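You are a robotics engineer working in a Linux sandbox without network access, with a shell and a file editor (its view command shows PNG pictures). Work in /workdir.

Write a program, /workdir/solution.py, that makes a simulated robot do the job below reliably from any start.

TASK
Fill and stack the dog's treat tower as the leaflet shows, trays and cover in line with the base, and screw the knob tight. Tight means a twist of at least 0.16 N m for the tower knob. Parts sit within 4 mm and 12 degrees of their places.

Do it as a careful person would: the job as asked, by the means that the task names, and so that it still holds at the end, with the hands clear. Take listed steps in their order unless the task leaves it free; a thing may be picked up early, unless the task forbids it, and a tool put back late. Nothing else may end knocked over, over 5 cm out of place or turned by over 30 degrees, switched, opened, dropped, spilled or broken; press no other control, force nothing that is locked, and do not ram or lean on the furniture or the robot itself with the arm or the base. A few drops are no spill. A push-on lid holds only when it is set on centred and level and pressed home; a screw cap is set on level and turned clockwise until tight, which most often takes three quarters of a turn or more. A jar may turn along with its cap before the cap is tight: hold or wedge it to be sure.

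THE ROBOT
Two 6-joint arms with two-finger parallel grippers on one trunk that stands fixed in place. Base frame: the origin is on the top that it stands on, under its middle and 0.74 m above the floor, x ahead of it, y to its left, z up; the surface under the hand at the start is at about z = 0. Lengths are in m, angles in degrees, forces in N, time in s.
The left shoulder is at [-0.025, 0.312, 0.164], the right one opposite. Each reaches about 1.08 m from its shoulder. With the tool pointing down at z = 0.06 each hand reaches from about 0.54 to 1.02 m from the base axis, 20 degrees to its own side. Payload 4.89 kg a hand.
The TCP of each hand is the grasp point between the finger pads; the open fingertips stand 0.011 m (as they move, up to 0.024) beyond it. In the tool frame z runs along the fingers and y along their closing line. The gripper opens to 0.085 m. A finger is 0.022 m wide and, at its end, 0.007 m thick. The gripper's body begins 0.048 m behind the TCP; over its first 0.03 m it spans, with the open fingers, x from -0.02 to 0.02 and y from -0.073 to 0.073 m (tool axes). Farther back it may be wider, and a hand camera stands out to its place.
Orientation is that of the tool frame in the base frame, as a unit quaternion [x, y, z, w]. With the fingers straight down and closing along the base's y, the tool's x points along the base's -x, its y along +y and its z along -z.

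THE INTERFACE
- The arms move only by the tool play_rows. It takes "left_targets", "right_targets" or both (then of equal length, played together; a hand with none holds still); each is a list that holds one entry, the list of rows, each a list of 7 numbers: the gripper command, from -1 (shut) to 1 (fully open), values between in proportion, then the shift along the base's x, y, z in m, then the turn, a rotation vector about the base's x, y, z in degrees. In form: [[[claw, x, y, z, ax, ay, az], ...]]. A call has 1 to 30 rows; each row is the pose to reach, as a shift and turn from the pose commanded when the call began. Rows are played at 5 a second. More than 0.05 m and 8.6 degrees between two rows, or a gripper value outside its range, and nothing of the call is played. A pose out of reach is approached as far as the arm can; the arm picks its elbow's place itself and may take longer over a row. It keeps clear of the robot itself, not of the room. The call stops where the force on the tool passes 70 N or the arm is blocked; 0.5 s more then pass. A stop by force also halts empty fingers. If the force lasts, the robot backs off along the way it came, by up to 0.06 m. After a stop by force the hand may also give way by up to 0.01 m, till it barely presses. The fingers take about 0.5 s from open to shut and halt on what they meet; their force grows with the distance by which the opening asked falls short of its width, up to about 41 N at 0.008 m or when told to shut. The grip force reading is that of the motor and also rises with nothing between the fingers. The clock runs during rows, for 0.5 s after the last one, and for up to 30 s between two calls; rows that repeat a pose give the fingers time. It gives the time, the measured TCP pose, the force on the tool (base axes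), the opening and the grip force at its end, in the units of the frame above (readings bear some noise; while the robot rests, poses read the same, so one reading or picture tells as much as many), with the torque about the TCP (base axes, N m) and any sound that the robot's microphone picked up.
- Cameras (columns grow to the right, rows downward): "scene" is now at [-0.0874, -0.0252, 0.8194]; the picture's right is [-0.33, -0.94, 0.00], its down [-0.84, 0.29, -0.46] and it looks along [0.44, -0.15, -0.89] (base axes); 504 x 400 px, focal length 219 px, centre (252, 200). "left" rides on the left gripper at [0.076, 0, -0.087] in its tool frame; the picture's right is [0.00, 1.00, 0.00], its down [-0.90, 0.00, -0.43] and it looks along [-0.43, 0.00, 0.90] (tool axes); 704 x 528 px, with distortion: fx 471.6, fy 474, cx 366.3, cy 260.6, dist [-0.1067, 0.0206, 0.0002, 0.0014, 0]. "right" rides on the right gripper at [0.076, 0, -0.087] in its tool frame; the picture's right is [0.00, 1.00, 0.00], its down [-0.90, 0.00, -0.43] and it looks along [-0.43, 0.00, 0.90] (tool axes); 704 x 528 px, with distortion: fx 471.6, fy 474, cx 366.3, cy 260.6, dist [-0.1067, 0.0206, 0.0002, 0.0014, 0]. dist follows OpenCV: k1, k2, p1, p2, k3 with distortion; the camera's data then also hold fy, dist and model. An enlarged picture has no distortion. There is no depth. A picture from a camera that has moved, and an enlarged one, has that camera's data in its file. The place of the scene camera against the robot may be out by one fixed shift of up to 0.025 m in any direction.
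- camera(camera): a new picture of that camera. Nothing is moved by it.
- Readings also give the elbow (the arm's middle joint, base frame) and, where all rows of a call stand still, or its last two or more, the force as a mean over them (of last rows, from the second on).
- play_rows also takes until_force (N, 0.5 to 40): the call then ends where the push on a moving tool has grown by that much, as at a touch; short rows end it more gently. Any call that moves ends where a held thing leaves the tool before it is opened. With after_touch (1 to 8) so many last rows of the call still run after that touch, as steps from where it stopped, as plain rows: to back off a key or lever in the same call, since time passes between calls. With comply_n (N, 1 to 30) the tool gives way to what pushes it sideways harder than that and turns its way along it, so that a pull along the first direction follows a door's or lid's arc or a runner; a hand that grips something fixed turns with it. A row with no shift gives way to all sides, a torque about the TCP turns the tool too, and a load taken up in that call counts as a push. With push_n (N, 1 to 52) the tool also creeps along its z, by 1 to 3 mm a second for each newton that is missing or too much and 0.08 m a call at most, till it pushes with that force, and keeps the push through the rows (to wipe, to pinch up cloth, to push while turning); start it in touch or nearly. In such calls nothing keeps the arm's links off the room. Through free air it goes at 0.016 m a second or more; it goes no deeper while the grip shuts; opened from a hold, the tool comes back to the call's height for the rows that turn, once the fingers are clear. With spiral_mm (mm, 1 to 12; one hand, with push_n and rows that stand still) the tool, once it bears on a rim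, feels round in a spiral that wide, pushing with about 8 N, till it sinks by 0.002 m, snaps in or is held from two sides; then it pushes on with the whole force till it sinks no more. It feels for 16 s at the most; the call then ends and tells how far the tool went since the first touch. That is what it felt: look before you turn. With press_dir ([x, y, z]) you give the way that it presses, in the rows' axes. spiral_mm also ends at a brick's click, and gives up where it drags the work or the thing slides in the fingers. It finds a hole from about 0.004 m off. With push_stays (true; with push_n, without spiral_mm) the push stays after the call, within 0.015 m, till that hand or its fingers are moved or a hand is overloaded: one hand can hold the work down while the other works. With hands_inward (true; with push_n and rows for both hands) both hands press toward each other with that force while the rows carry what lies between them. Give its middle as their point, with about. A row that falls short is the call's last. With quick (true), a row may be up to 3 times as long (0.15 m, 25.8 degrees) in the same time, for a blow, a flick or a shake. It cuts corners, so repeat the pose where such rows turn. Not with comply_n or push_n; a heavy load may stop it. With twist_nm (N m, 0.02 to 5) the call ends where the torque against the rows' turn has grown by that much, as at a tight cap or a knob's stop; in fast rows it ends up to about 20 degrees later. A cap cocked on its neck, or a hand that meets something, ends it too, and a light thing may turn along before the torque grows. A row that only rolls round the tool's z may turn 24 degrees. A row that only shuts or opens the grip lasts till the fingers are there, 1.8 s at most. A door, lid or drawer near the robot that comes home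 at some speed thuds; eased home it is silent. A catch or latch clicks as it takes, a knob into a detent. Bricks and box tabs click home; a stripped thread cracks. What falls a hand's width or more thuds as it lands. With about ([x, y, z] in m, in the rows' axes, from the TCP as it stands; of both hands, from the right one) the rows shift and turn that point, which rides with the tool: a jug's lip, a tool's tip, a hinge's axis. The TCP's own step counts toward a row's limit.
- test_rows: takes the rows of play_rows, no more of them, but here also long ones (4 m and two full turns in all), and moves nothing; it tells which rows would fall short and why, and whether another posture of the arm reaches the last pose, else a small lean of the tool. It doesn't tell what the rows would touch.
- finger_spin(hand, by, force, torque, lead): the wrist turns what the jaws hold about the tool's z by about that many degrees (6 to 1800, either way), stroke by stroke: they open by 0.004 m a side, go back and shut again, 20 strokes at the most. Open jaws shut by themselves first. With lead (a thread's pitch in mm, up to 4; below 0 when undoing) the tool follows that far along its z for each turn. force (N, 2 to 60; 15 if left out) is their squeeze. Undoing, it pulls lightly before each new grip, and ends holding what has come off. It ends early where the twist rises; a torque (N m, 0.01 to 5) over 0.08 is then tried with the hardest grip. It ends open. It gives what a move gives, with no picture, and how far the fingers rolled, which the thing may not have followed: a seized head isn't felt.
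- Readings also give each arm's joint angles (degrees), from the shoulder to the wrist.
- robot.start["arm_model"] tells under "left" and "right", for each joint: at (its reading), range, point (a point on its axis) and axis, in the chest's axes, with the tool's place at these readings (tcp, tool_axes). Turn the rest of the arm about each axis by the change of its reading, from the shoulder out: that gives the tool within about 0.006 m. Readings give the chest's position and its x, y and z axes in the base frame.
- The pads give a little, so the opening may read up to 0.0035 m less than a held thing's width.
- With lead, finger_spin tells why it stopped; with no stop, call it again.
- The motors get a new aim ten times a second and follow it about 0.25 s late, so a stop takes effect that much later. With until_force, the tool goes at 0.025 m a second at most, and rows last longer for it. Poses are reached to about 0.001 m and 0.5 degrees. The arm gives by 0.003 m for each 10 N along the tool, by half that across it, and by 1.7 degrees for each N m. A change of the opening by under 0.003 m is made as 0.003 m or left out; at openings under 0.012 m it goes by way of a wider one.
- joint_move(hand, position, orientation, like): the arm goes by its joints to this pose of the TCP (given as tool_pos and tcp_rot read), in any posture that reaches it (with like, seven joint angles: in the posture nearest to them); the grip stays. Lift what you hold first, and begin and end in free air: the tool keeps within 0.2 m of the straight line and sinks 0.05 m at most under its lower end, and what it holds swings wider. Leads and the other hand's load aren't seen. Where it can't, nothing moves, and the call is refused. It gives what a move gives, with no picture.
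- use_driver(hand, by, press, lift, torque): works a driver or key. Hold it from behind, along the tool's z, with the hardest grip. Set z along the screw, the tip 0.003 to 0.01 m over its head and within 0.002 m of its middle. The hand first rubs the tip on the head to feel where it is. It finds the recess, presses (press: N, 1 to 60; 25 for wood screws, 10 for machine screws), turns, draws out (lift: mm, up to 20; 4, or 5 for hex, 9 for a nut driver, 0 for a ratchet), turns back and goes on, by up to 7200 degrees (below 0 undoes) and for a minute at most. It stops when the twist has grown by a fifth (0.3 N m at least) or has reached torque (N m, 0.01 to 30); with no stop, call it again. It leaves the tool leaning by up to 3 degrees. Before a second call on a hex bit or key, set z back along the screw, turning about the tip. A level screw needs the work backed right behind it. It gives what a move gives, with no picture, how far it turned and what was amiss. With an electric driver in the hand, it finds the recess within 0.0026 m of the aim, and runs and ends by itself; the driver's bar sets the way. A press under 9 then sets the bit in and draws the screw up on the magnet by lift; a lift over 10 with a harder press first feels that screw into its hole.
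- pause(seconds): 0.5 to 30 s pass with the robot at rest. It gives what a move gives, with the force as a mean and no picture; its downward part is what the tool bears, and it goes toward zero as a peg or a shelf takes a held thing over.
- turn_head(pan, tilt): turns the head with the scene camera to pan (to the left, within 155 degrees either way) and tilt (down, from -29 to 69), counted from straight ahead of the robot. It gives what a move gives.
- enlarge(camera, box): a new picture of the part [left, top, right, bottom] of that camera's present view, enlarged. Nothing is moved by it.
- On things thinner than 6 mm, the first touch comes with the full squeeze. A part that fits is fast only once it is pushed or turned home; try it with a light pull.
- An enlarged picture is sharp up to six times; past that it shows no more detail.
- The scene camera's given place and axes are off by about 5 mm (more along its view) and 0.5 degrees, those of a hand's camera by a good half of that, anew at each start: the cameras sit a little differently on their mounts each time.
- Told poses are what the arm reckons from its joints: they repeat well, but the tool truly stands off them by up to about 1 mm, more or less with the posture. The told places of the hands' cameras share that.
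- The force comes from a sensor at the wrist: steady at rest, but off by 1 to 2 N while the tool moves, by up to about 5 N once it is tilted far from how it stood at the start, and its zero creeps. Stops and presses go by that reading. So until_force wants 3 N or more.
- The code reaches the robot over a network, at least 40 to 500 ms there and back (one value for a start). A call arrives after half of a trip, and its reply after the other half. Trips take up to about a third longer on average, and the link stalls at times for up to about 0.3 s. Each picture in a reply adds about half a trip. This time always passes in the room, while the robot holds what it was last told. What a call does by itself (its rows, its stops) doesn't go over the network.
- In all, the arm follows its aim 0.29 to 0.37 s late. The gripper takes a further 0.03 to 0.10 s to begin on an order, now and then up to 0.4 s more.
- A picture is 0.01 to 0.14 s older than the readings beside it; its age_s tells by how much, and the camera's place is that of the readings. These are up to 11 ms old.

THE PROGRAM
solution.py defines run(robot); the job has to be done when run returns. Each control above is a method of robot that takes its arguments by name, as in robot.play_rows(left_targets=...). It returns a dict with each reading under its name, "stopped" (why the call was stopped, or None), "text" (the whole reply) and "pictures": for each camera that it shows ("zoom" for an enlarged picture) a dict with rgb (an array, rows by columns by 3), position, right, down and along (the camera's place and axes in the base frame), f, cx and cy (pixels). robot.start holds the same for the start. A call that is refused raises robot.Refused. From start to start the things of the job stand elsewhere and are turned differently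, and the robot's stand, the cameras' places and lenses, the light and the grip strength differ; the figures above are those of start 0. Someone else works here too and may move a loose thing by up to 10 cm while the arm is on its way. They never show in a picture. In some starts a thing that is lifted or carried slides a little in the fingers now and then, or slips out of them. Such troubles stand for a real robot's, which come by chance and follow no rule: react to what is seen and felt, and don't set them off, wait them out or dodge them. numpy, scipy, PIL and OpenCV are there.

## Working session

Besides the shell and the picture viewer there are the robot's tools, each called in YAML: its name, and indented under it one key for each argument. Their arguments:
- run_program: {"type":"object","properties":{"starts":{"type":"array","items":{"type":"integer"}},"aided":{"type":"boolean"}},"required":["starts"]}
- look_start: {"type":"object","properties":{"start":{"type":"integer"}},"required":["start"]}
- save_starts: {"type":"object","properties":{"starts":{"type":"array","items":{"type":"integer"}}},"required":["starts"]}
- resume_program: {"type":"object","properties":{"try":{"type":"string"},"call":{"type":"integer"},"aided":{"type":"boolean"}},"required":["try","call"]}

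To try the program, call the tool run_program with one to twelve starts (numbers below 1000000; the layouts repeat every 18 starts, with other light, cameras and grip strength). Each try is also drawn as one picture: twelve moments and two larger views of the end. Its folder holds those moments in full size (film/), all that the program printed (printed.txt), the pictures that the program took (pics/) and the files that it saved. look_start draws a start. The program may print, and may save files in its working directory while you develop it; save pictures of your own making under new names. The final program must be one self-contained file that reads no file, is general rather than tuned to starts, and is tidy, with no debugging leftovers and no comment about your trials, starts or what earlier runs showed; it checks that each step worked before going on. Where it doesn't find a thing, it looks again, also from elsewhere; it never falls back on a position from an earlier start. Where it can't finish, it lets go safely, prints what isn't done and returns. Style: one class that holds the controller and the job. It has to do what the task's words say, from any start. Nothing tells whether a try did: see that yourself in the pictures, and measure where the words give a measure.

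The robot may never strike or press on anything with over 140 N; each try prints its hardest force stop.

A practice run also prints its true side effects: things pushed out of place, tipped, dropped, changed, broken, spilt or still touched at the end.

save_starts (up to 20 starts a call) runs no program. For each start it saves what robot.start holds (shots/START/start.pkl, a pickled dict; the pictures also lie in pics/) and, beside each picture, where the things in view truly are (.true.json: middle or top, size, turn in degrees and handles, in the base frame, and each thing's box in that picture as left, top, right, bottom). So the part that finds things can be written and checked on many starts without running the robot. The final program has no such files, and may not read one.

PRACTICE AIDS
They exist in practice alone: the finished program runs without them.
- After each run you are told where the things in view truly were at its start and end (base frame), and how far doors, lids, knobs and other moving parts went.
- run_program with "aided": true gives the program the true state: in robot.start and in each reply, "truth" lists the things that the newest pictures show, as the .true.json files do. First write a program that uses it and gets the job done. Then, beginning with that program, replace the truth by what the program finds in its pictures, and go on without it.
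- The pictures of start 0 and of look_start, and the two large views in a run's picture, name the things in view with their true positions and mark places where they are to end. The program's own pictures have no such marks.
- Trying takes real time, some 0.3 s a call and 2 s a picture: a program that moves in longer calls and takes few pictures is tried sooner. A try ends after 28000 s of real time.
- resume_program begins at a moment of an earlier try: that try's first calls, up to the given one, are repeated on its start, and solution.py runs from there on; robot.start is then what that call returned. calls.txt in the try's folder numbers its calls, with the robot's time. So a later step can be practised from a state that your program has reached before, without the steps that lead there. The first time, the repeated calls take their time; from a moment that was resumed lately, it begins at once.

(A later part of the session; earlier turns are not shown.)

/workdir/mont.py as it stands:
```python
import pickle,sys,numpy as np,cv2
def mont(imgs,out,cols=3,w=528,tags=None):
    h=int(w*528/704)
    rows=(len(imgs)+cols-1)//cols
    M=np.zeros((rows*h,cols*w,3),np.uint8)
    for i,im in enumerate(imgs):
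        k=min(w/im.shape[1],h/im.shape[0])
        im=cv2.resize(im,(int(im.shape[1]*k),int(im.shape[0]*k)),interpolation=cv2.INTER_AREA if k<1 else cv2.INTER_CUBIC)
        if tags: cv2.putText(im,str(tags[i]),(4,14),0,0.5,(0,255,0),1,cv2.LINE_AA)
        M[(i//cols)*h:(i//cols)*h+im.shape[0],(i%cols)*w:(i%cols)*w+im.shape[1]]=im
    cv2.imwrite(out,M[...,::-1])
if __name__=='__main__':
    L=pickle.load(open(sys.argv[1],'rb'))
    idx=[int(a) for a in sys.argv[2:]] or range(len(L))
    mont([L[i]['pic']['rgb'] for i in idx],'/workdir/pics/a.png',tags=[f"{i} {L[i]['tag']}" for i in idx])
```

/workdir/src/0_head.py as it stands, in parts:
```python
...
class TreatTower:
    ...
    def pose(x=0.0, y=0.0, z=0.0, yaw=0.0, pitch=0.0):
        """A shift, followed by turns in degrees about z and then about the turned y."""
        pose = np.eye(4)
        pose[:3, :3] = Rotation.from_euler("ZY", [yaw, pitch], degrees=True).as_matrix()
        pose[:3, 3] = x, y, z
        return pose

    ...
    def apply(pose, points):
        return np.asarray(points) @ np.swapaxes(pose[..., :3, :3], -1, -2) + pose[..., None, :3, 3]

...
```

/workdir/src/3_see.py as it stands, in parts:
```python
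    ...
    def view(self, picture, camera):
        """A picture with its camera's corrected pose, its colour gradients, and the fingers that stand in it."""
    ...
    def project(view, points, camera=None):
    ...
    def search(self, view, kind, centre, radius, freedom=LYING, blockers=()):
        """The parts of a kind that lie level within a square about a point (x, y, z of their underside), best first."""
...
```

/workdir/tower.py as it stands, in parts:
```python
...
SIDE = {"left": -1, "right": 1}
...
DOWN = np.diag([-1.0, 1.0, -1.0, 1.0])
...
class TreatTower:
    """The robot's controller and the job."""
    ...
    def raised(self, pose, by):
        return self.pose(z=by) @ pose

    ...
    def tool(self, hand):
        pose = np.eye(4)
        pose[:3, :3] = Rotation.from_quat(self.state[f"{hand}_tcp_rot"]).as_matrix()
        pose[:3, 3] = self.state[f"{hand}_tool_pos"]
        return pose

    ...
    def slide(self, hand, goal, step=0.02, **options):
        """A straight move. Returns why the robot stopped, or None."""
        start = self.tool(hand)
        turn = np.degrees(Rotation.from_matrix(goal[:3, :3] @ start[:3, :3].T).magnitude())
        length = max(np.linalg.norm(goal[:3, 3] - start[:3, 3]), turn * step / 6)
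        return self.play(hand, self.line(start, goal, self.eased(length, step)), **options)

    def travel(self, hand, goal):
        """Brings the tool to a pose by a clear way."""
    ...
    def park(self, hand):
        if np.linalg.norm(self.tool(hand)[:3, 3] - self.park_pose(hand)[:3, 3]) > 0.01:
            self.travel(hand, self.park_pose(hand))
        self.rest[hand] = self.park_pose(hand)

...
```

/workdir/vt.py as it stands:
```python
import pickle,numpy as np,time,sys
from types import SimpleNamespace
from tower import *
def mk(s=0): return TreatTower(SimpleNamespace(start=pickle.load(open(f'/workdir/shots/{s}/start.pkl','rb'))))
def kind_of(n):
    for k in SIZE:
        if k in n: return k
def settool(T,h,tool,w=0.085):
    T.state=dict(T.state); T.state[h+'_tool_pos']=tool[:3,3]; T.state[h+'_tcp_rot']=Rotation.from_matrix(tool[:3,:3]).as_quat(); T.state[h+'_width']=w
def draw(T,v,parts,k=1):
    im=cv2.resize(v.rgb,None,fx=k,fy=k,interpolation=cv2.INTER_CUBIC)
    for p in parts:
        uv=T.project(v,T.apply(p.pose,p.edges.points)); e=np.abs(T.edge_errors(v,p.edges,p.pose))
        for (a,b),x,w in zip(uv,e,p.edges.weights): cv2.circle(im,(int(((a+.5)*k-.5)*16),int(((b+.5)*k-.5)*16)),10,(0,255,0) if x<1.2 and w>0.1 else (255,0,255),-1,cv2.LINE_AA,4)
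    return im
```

View /workdir/pics/a.png

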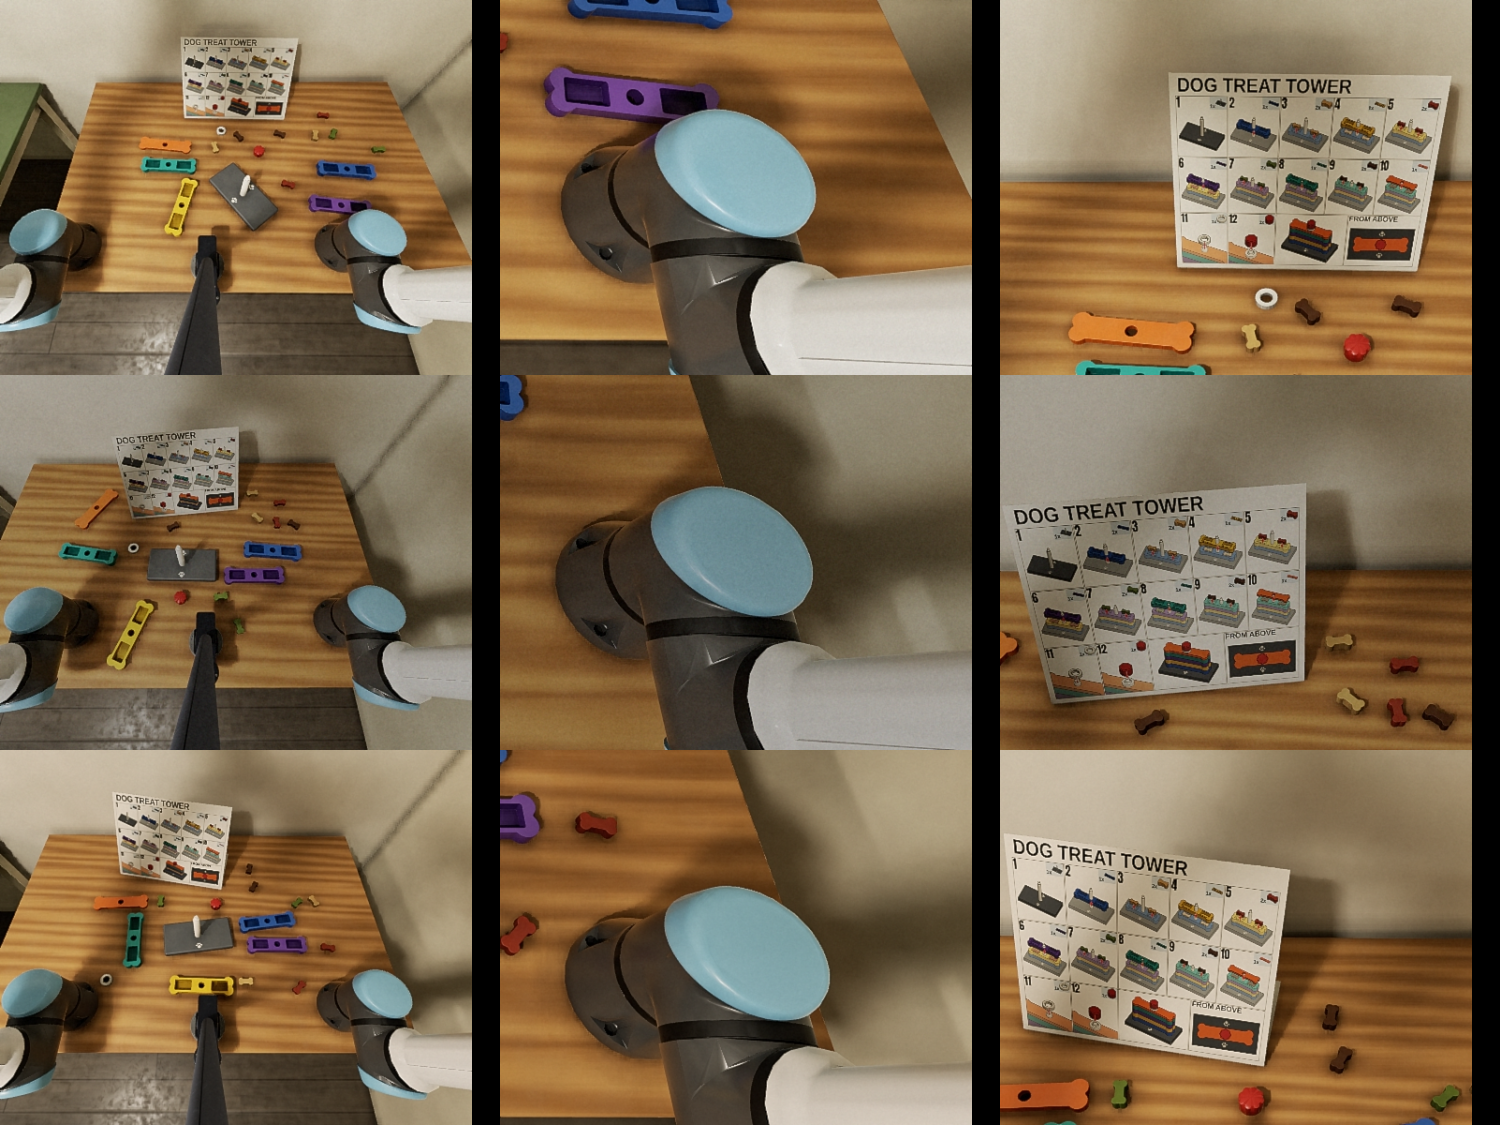

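```bash
cd /workdir; python3 - <<'E'
from vt import *
from mont import mont
T=mk(11); L6=pickle.load(open('runs/006_start11/log.pkl','rb'))
def V(l):
    T.state=l['state']; return T.view(l['pic'],l['hand'])
T.mount['right']=np.r_[-0.0005,-0.006,-0.001,np.radians([-0.52,-0.28,-0.1])]
br=lambda a:(255*(a/255.)**0.6).astype(np.uint8)
ims=[]
for i,k,c in [(9,'knob',(.419,-.049)),(11,'washer',(.3,-.007)),(10,'treat',(.236,-.051)),(8,'treat',(.491,-.063))]:
    v=V(L6[i]); v.rgb=br(v.rgb)
    p=T.search(v,k,[*c,0],0.02)[0]
    print(k,round(p.score,2),np.round(p.pose[:3,3]*1e3,1),v.noise)
    u=T.project(v,T.apply(p.pose,p.edges.points)); a=(u.min(0)-15).clip(0).astype(int); b=(u.max(0)+15).astype(int)
    ims.append(draw(T,v,[p],3)[a[1]*3:b[1]*3,a[0]*3:b[0]*3])
v=V(L6[8]); tool=T.tool('right'); im=cv2.resize(br(v.rgb),None,fx=2,fy=2,interpolation=cv2.INTER_CUBIC)
for y in (-.0425,.0425):
    pts=[(x,y,z) for x in(-.011,.011) for z in np.arange(.011,-.027,-.0025)]+[(x,y,.011) for x in np.arange(-.011,.011,.0025)]+[(.011,y*(1+.007/.0425),z) for z in np.arange(.011,-.027,-.0025)]
    for u in T.project(v,T.apply(tool,pts)): cv2.circle(im,(int(u[0]*2+1),int(u[1]*2+1)),1,(0,255,0),-1)
ims+=[im[640:,:560],im[640:,-560:]]
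mont(ims,'pics/a.png',w=520)
E
```

```text
knob 0.71 [416.1 -48.9  -0. ] 0.0070300717
washer 0.65 [300.2  -6.7   0. ] 0.0055358186
treat 0.85 [ 2.337e+02 -5.120e+01  1.000e-01] 0.0064731035
treat 0.88 [ 4.926e+02 -6.320e+01  1.000e-01] 0.0068184272
```

View /workdir/pics/a.png

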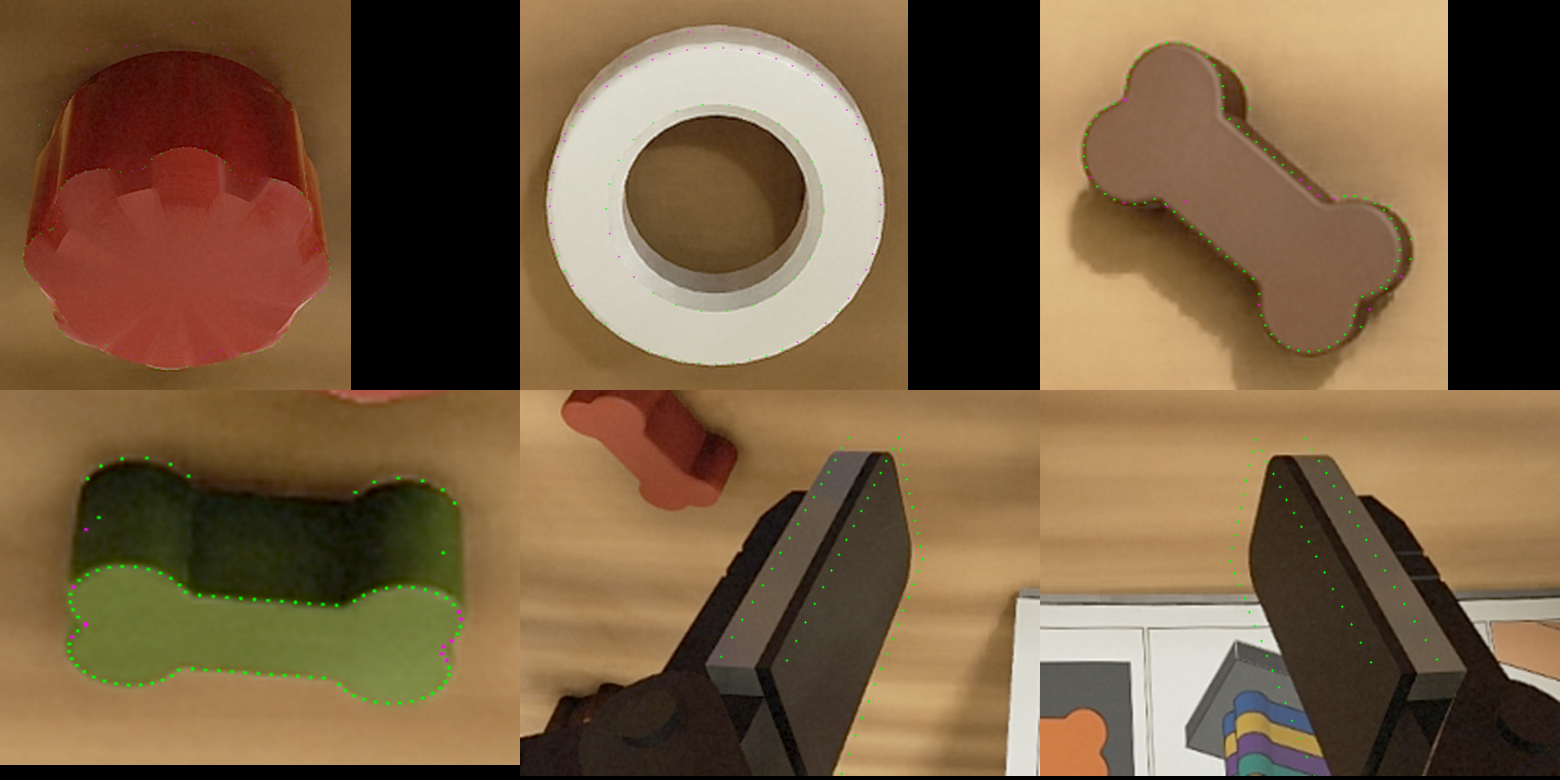

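```bash
cd /workdir
cat > solution.py <<'E'
import sys,os,time,pickle; sys.path.insert(0,'/workdir')
from tower import *
def run(robot):
    T=TreatTower(robot); log=[]
    for h in SIDE: T.slide(h,T.raised(T.tool(h),0.45-T.tool(h)[2,3]),0.04)
    for h in ('right','left'): T.park(h)
    robot.turn_head(pan=0,tilt=62)
    TR=robot.camera(camera='scene')['truth']
    get=lambda n:[T.pose(*t['centre'][:2],0,t['yaw']) for t in TR if n in t['name']][0]
    T.base=get('base'); T.leaflet=T.pose(0.54,0,0,-90)
    for h,n in (('right','blue'),('left','teal')):
        P=get(n); x,y=P[:2,3]; b=np.degrees(np.arctan2(y-T.foot[h][1],x-0.06))
        for z,lean,yaws in ((0.2,0,(-135,-45,45,135)),(0.075,0,(135,45,-45,-135)),(0.1,25,(-120,0,120)),(0.1,-20,(120,0,-120))):
            for yaw in yaws:
                t=T.pose(x,y,0.023,b-SIDE[h]*20+yaw,lean)@T.pose(z=z)@DOWN
                try: T.travel(h,t)
                except T.Trouble as e: print(z,lean,yaw,e); continue
                r=robot.camera(camera=h); log.append(dict(tag=n,hand=h,pic=r['pictures'][h],truth=r.get('truth'),state={k:v for k,v in T.state.items() if k not in ('pictures','text')},key=(z,lean,yaw),aim=t))
        T.slide(h,T.raised(T.tool(h),0.1)); T.park(h)
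    pickle.dump(log,open('log.pkl','wb'))
E
```

```text
(no output)
```

run_program:
  starts: [7,11]
  aided: true

```text
start 7: the program ran to its end; ended at 148 s after 67 calls; force stops 0; side effects: none; picture: runs/009_start7/film.png
truly, at the start (base frame, m): tower base middle [0.333, 0.122, 0.077], turned -92.0 degrees; blue swing tray middle [0.371, -0.152, 0.012], turned -82.0 degrees; beige bone treat middle [0.222, 0.065, 0.008], turned -90.0 degrees; beige bone treat middle [0.161, -0.039, 0.008], turned -121.0 degrees; yellow swing tray middle [0.183, 0.301, 0.012], turned 68.0 degrees; red bone treat middle [0.286, -0.222, 0.008], turned -121.0 degrees; red bone treat middle [0.572, -0.09, 0.008], turned 85.0 degrees; purple swing tray middle [0.486, -0.308, 0.012], turned -3.0 degrees; green bone treat middle [0.459, -0.166, 0.008], turned 21.0 degrees; green bone treat middle [0.468, -0.225, 0.008], turned -140.0 degrees; teal swing tray middle [0.339, 0.38, 0.012], turned -85.0 degrees; brown bone treat middle [0.266, -0.108, 0.008], turned 24.0 degrees; brown bone treat middle [0.492, 0.056, 0.008], turned -36.0 degrees; orange tower cover middle [0.566, 0.47, 0.006], turned -172.0 degrees; thick washer middle [0.465, 0.242, 0.005], turned -180.0 degrees; tower knob middle [0.522, 0.135, 0.014], turned -68.0 degrees
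truly, at the end (base frame, m): tower base middle [0.333, 0.122, 0.077], turned -92.0 degrees; blue swing tray middle [0.371, -0.152, 0.012], turned -82.0 degrees; beige bone treat middle [0.222, 0.065, 0.008], turned -90.0 degrees; beige bone treat middle [0.161, -0.039, 0.008], turned -121.0 degrees; yellow swing tray middle [0.183, 0.301, 0.012], turned 68.0 degrees; red bone treat middle [0.286, -0.222, 0.008], turned -121.0 degrees; red bone treat middle [0.572, -0.09, 0.008], turned 85.0 degrees; purple swing tray middle [0.486, -0.308, 0.012], turned -3.0 degrees; green bone treat middle [0.459, -0.166, 0.008], turned 21.0 degrees; green bone treat middle [0.468, -0.225, 0.008], turned -140.0 degrees; teal swing tray middle [0.418, 0.364, 0.012], turned -85.0 degrees; brown bone treat middle [0.266, -0.108, 0.008], turned 24.0 degrees; brown bone treat middle [0.492, 0.056, 0.008], turned -36.0 degrees; orange tower cover middle [0.566, 0.47, 0.006], turned -172.0 degrees; thick washer middle [0.465, 0.242, 0.005], turned -180.0 degrees; tower knob middle [0.522, 0.135, 0.014], turned -68.0 degrees
0.1 25 120 the left hand didn't get there (out of reach)
0.1 -20 0 the left hand didn't get there (out of reach)
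0.1 -20 -120 the left hand didn't get there (out of reach)

start 11: the program ran to its end; ended at 156 s after 70 calls; force stops 0; side effects: none; picture: runs/009_start11/film.png
truly, at the start (base frame, m): tower base middle [0.185, 0.103, 0.077], turned -180.0 degrees; blue swing tray middle [0.382, -0.204, 0.012], turned -85.0 degrees; beige bone treat middle [0.65, -0.225, 0.008], turned -117.0 degrees; beige bone treat middle [0.441, 0.249, 0.008], turned 70.0 degrees; yellow swing tray middle [0.19, 0.298, 0.012], turned -166.0 degrees; red bone treat middle [0.472, -0.198, 0.008], turned -166.0 degrees; red bone treat middle [0.411, -0.383, 0.008], turned 19.0 degrees; purple swing tray middle [0.268, -0.254, 0.012], turned -89.0 degrees; green bone treat middle [0.115, -0.26, 0.008], turned 159.0 degrees; green bone treat middle [0.491, -0.063, 0.008], turned 83.0 degrees; teal swing tray middle [0.356, 0.333, 0.012], turned -87.0 degrees; brown bone treat middle [0.663, -0.311, 0.008], turned 120.0 degrees; brown bone treat middle [0.236, -0.051, 0.008], turned -131.0 degrees; orange tower cover middle [0.511, 0.42, 0.006], turned -155.0 degrees; thick washer middle [0.3, -0.007, 0.005], turned 168.0 degrees; tower knob middle [0.419, -0.049, 0.014], turned -139.0 degrees
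truly, at the end (base frame, m): tower base middle [0.185, 0.103, 0.077], turned -180.0 degrees; blue swing tray middle [0.382, -0.204, 0.012], turned -85.0 degrees; beige bone treat middle [0.65, -0.225, 0.008], turned -117.0 degrees; beige bone treat middle [0.441, 0.249, 0.008], turned 70.0 degrees; yellow swing tray middle [0.19, 0.298, 0.012], turned -166.0 degrees; red bone treat middle [0.472, -0.198, 0.008], turned -166.0 degrees; red bone treat middle [0.411, -0.383, 0.008], turned 19.0 degrees; purple swing tray middle [0.268, -0.254, 0.012], turned -89.0 degrees; green bone treat middle [0.115, -0.26, 0.008], turned 159.0 degrees; green bone treat middle [0.491, -0.063, 0.008], turned 83.0 degrees; teal swing tray middle [0.356, 0.333, 0.012], turned -87.0 degrees; brown bone treat middle [0.663, -0.311, 0.008], turned 120.0 degrees; brown bone treat middle [0.236, -0.051, 0.008], turned -131.0 degrees; orange tower cover middle [0.511, 0.42, 0.006], turned -155.0 degrees; thick washer middle [0.3, -0.007, 0.005], turned 168.0 degrees; tower knob middle [0.419, -0.049, 0.014], turned -139.0 degrees
```

```bash
cd /workdir && ls && cat src/0_head.py src/1_arm.py
```

```text
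__pycache__
build.sh
devlib.py
geo.py
list_truth.py
mont.py
pics
runs
shots
solution.py
src
start0
tower.py
truth.py
vt.py
"""Fills and stacks the dog's treat tower as its leaflet shows, and screws the knob tight.

Poses are 4 x 4 matrices in the robot's base frame. A part's frame lies in the middle of its
underside, with x along its length.
"""
from types import SimpleNamespace

import cv2
import numpy as np
from scipy.optimize import least_squares
from scipy.spatial.transform import Rotation

# The leaflet's steps: each tray with the colour of its two treats, then cover, washer and knob.
LAYERS = (("blue", "beige"), ("yellow", "red"), ("purple", "green"), ("teal", "brown"))

# Length, width and height of the parts.
SIZE = {
    "base": (0.240, 0.120, 0.024),
    "tray": (0.204, 0.058, 0.023),
    "cover": (0.204, 0.058, 0.012),
    "treat": (0.046, 0.024, 0.016),
    "washer": (0.038, 0.038, 0.010),
    "knob": (0.042, 0.042, 0.028),
    "leaflet": (0.420, 0.185, 0.265),
}
SYMMETRY = {"base": 180, "tray": 180, "cover": 180, "treat": 180, "washer": 1, "knob": 45}
POST_TOP, POST_SHOULDER, POST_RADIUS = 0.153, 0.137, 0.010
POCKET_X, POCKET_DEPTH = 0.058, 0.019
THREAD_PITCH_MM = 2.0

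# The robot: the side on which each arm's links are set off, the links' lengths and the hand.
SIDE = {"left": -1, "right": 1}
SHOULDER_Z, UPPER_ARM, FOREARM = 0.164, 0.425, 0.392
WRIST_ASIDE, WRIST_LINK, HAND_LENGTH = 0.134, 0.100, 0.242
FULL_OPENING = 0.085
FINGERTIP = ((0.0, 0.0125, 0.029, 0.042, 0.055, 0.068, 0.085), (0.0237, 0.0242, 0.0236, 0.0223, 0.0199, 0.0167, 0.011))
DOWN = np.diag([-1.0, 1.0, -1.0, 1.0])

# How far a part may be off a guess, along and about its own axes (m and radians).
LYING = (0.01, 0.01, 0.0003, 0.0005, 0.0005, 0.2)
ROUGH = (0.01, 0.01, 0.015, 0.005, 0.005, 0.2)
GOOD_FIT = 0.5


class TreatTower:
    """The robot's controller and the job."""

    class Trouble(Exception):
        """A step did not work."""

    def __init__(self, robot):
        self.robot = robot
        self.state = robot.start
        self.random = np.random.default_rng(0)
        self.foot = {hand: np.array([*robot.start["arm_model"][hand]["point"][0][:2], 0.0]) for hand in SIDE}
        self.opening = dict.fromkeys(SIDE, FULL_OPENING)
        self.rest = {hand: self.tool(hand) for hand in SIDE}
        self.mount = {camera: np.zeros(6) for camera in (*SIDE, "scene")}
        self.held = None
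        self.loose = []
        self.base = None
        self.leaflet = None
        self.height = SIZE["base"][2]
        self.far_edge, self.right_edge = np.inf, -np.inf
        self.outlines = {kind: self.outline(kind) for kind in SYMMETRY}

    # ---------------------------------------------------------------- poses

    @staticmethod
    def pose(x=0.0, y=0.0, z=0.0, yaw=0.0, pitch=0.0):
        """A shift, followed by turns in degrees about z and then about the turned y."""
        pose = np.eye(4)
        pose[:3, :3] = Rotation.from_euler("ZY", [yaw, pitch], degrees=True).as_matrix()
        pose[:3, 3] = x, y, z
        return pose

    @staticmethod
    def nudge(step):
        """The pose of a shift and a rotation vector, given as six numbers."""
        pose = np.eye(4)
        pose[:3, :3] = cv2.Rodrigues(np.array(step[3:6], float))[0]
        pose[:3, 3] = step[:3]
        return pose

    @staticmethod
    def apply(pose, points):
        return np.asarray(points) @ np.swapaxes(pose[..., :3, :3], -1, -2) + pose[..., None, :3, 3]

    @staticmethod
    def yaw(pose):
        return float(np.degrees(np.arctan2(pose[1, 0], pose[0, 0])))

    @staticmethod
    def wrap(angle, period=360.0):
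        return (angle + period / 2) % period - period / 2

    @staticmethod
    def apart(a, b):
        """The level distance between two poses."""
        return float(np.linalg.norm(a[:2, 3] - b[:2, 3]))

    def raised(self, pose, by):
        return self.pose(z=by) @ pose

    # ---------------------------------------------------------------- the arms and the room

    def joints(self, hand, tools):
        """The arm's posture, elbow up, for each of the tool poses."""
        side, up = SIDE[hand], np.array([0.0, 0.0, 1.0])
        shoulder = self.foot[hand] + SHOULDER_Z * up
        wrist = tools[:, :3, 3] - HAND_LENGTH * tools[:, :3, 2] - shoulder
        radius = np.hypot(wrist[:, 0], wrist[:, 1])
        heading = np.arctan2(wrist[:, 1], wrist[:, 0]) - side * np.arcsin(np.minimum(WRIST_ASIDE / radius, 1))
        ahead = np.stack([np.cos(heading), np.sin(heading), 0 * heading], 1)
        aside = side * np.cross(up, ahead)
        link = side * np.cross(tools[:, :3, 2], aside)
        link /= np.linalg.norm(link, axis=1, keepdims=True)
        forearm_end = wrist - WRIST_LINK * link - WRIST_ASIDE * aside
        along, height = np.sum(forearm_end * ahead, 1), forearm_end[:, 2]
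        bend = np.arccos(np.clip((along**2 + height**2 - UPPER_ARM**2 - FOREARM**2) / (2 * UPPER_ARM * FOREARM), -1, 1))
        lift = np.arctan2(along, height) - np.arctan2(FOREARM * np.sin(bend), UPPER_ARM + FOREARM * np.cos(bend))
        elbow = UPPER_ARM * (np.sin(lift)[:, None] * ahead + np.cos(lift)[:, None] * up)
        roll = np.degrees(np.arctan2(np.sum(link * tools[:, :3, 1], 1), -np.sum(link * tools[:, :3, 0], 1)))
        valid = (radius > WRIST_ASIDE + 0.02) & (np.abs(roll) < 164) & (np.abs(np.degrees(bend) - 88) < 72)
        return SimpleNamespace(shoulder=shoulder + 0 * elbow, elbow=shoulder + elbow, wrist=shoulder + forearm_end,
                               aside=aside, link=link, heading=np.degrees(heading), roll=roll, valid=valid)

    def arm_spheres(self, hand, arm):
        """Spheres (x, y, z, radius) round the arm's links: those near the trunk, and the outer ones."""
        def chain(start, end, count, radius):
            centres = np.linspace(start, end, count, axis=1)
            return np.concatenate([centres, np.full((*centres.shape[:2], 1), radius)], 2)

        foot, aside = self.foot[hand] + 0 * arm.shoulder, arm.aside
        inner = (chain(foot, foot + [0, 0, 0.02], 2, 0.076),
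                 chain(foot + [0, 0, 0.06], arm.shoulder + [0, 0, 0.02], 5, 0.064),
                 chain(arm.shoulder + 0.05 * aside, arm.shoulder + 0.16 * aside, 4, 0.068),
                 chain(arm.shoulder + 0.138 * aside, arm.elbow + 0.138 * aside, 10, 0.056))
        outer = (chain(arm.elbow + 0.16 * aside, arm.elbow + 0.01 * aside, 4, 0.068),
                 chain(arm.elbow + 0.007 * aside, arm.wrist + 0.007 * aside, 9, 0.048),
                 chain(arm.wrist - 0.02 * aside, arm.wrist + 0.07 * aside, 3, 0.047),
                 chain(arm.wrist + WRIST_ASIDE * aside - 0.025 * arm.link,
                       arm.wrist + WRIST_ASIDE * aside + WRIST_LINK * arm.link, 4, 0.047))
        return np.concatenate(inner, 1), np.concatenate(outer, 1)

    def hand_spheres(self, opening, load=None):
        """Spheres round the wrist, the hand's camera and plug, the fingers and the load, in the tool frame."""
        tip, half = np.interp(opening, *FINGERTIP), opening / 2
        spheres = [(0, 0, z, 0.042) for z in (-0.27, -0.21, -0.18, -0.15, -0.12)]
        spheres += [(0, 0, -0.075, 0.028), (0.082, 0, -0.095, 0.021), (0.052, 0, -0.112, 0.014),
                    (-0.043, 0, -0.088, 0.019), (-0.043, 0, -0.103, 0.019)]
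        for side in (-1, 1):
            spheres += [(0, side * 0.049, -0.07, 0.022), (0, side * (half + 0.014), tip - 0.054, 0.019),
                        (0, side * (half + 0.005), tip - 0.028, 0.013)]
            spheres += [(x, side * (half + 0.004), tip - 0.007, 0.007) for x in (-0.006, 0.006)]
        if load is not None:
            length, width, height = SIZE[load.kind]
            radius = height / 2
            xs = np.linspace(radius - length / 2, length / 2 - radius, int(length / 0.025) + 1)
            centres = [(x, side * (width / 2 - radius), radius) for x in xs for side in (-1, 1)]
            spheres += [(*centre, radius) for centre in self.apply(load.pose, centres)]
        return np.array(spheres, float)

    def box(self, frame, length, width, bottom, top):
        """A box that stands on a frame's origin, as its middle's pose and its half size."""
        return frame @ self.pose(z=(bottom + top) / 2), np.array([length, width, top - bottom]) / 2

    def part_box(self, kind, pose):
        return self.box(pose, *SIZE[kind][:2], 0, SIZE[kind][2])

    def tower_boxes(self):
        if self.base is None:
            return []
        return [self.part_box("base", self.base), self.box(self.base, *SIZE["tray"][:2], 0, self.height),
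                self.box(self.base, 2 * POST_RADIUS, 2 * POST_RADIUS, 0, POST_TOP)]

    def fixed_boxes(self):
        """The head with its mast, and the leaflet with its prop."""
        boxes = [self.box(self.pose(), 0.15, 0.10, 0, 0.11), self.box(self.pose(x=0.015, pitch=-13), 0.05, 0.05, 0, 0.8),
                 self.box(self.pose(x=-0.15), 0.18, 0.16, 0.7, 0.95)]
        if self.leaflet is not None:
            width, depth, height = SIZE["leaflet"]
            card = self.leaflet @ self.pose(yaw=90, pitch=np.degrees(np.arctan2(depth, height))) @ self.pose(x=0.08)
            boxes += [self.box(card, 0.17, width + 0.02, 0, np.hypot(depth, height) + 0.01)]
        return boxes

    def clearance(self, hand, tools, opening, load=None, boxes=(), floor=-np.inf):
        """The least room that the arm, its hand and the load have over these tool poses; negative if out of reach.

        Besides the robot, the walls and the leaflet, it counts the given boxes and a level floor."""
        arm = self.joints(hand, tools)
        if not arm.valid.all():
            return -1.0

        def gap(a, b):
            squares = (np.sum(a[..., :3] ** 2, -1)[..., None] + np.sum(b[..., :3] ** 2, -1)[..., None, :]
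                       - 2 * a[..., :3] @ np.swapaxes(b[..., :3], -1, -2))
            return (np.sqrt(np.abs(squares)) - a[..., 3, None] - b[..., None, :, 3]).min()

        def whole(name, posture, poses, spheres):
            radii = np.broadcast_to(spheres[:, 3:], (len(poses), len(spheres), 1))
            return (*self.arm_spheres(name, posture), np.concatenate([self.apply(poses, spheres[:, :3]), radii], 2))

        inner, outer, tool = whole(hand, arm, tools, self.hand_spheres(opening, load))
        other = self.other(hand)
        rest = self.rest[other][None]
        neighbour = np.concatenate(whole(other, self.joints(other, rest), rest, self.hand_spheres(FULL_OPENING)), 1)
        moving = np.concatenate([inner[:, 7:], outer, tool], 1).reshape(-1, 4)
        gaps = [gap(moving, neighbour[0]) - 0.012, gap(np.concatenate([outer[:, -4:], tool], 1), inner) - 0.012,
                gap(tool[:, 3:], outer[:, 4:13]), (moving[:, 2] - moving[:, 3]).min() - floor,
                self.far_edge - (moving[:, 0] + moving[:, 3]).max(),
                (moving[:, 1] - moving[:, 3]).min() - self.right_edge + 0.17]
        boxes = [(box, 0.008) for box in self.fixed_boxes()] + [(box, 0.0) for box in boxes]
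        for (middle, half), allowance in boxes:
            outside = np.maximum(np.abs((moving[:, :3] - middle[:3, 3]) @ middle[:3, :3]) - half, 0)
            gaps.append((np.linalg.norm(outside, axis=1) - moving[:, 3]).min() - allowance)
        return float(min(gaps))

    def to_polar(self, hand, tool):
        """A tool pose as bearing and distance from the arm's foot, height, yaw against the bearing, and lean."""
        x, y, z = tool[:3, 3] - self.foot[hand]
        bearing = np.degrees(np.arctan2(y, x)) + 90 * -SIDE[hand]
        bearing = self.wrap(bearing) + 90 * SIDE[hand]
        axis = np.cross(DOWN[:3, 2], tool[:3, 2])
        lean = axis / np.sinc(np.arccos(np.clip(-tool[2, 2], -1, 1)) / np.pi)
        yaw = self.yaw(self.nudge([0, 0, 0, *-lean]) @ tool @ DOWN)
        arm = self.joints(hand, tool[None])
        expected = self.wrap(arm.heading[0] - bearing) - arm.roll[0]
        turn = expected + self.wrap(yaw - bearing - expected)
        return np.array([bearing, np.hypot(x, y), z, turn, *np.degrees(self.pose(yaw=-yaw)[:2, :3] @ lean)])

    def from_polar(self, hand, polar):
        bearing, radius, z, turn = polar[:, :4].T
        lean = Rotation.from_rotvec(np.c_[polar[:, 4:], 0 * z], degrees=True)
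        tools = np.tile(np.eye(4), (len(polar), 1, 1))
        tools[:, :3, :3] = (Rotation.from_rotvec(np.outer(bearing + turn, [0, 0, 1]), degrees=True) * lean).as_matrix()
        tools[:, :3, 3] = self.foot[hand] + np.c_[radius * np.cos(np.radians(bearing)), radius * np.sin(np.radians(bearing)), z]
        return tools @ DOWN

    @staticmethod
    def polar_length(a, b):
        """The length of a move in metres, where turning counts as the way that takes as long."""
        step = b - a
        shift = np.linalg.norm([np.radians(step[0]) * max(a[1], b[1]), step[1], step[2]])
        return float(np.hypot(shift, 0.005 * np.linalg.norm([step[0] + step[3], step[4], step[5]])))

    def route(self, hand, start, goal, opening, load=None):
        """The corners, in polar form, of a clear way between two tool poses; None if there is none."""
        def room(tools):
            return self.clearance(hand, tools, opening, load, self.tower_boxes(), floor=0.022)

        def clear(a, b):
            key = (a.tobytes(), b.tobytes())
            if key not in checked:
                tools = self.from_polar(hand, np.linspace(a, b, int(self.polar_length(a, b) / 0.015) + 2))
                checked[key] = room(tools[::4]) >= wanted and room(tools) >= wanted
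            return checked[key]

        checked = {}
        wanted = min(0.014, room(start[None]) - 0.001, room(goal[None]) - 0.001)
        if wanted < -0.5:
            return None
        first, last = self.to_polar(hand, start), self.to_polar(hand, goal)
        ways = [[first, last]]
        if not clear(first, last):
            top = max(first[2], last[2])
            for z in (top, top + 0.04, top + 0.08, top + 0.14, top + 0.22):
                over = [np.r_[end[:2], z, end[3:]] for end in (first, last)]
                ways += [[first, over[0], last], [first, over[1], last], [first, *over, last]]
                for _ in range(40):
                    shares = np.sort(self.random.uniform(size=(2, 6)), axis=0)
                    vias = first + shares * (last - first) + self.random.normal(size=(2, 6)) * [12, 0.08, 0, 25, 0, 0]
                    vias[:, 2] = z
                    ways += [[first, vias[0], last], [first, *vias, last], [first, over[0], *vias, over[1], last]]
            ways.sort(key=lambda way: sum(self.polar_length(a, b) + 0.04 for a, b in zip(way, way[1:])))
        return next((way for way in ways if all(clear(a, b) for a, b in zip(way, way[1:]))), None)

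    def park_pose(self, hand):
        """High over the arm's foot, where the arm is out of the other's way and hides little of the table."""
        return self.from_polar(hand, np.array([[SIDE[hand] * 124.0, 0.22, 0.70, SIDE[hand] * -40.0, 0, 0]]))[0]

    @staticmethod
    def other(hand):
        return "left" if hand == "right" else "right"
```

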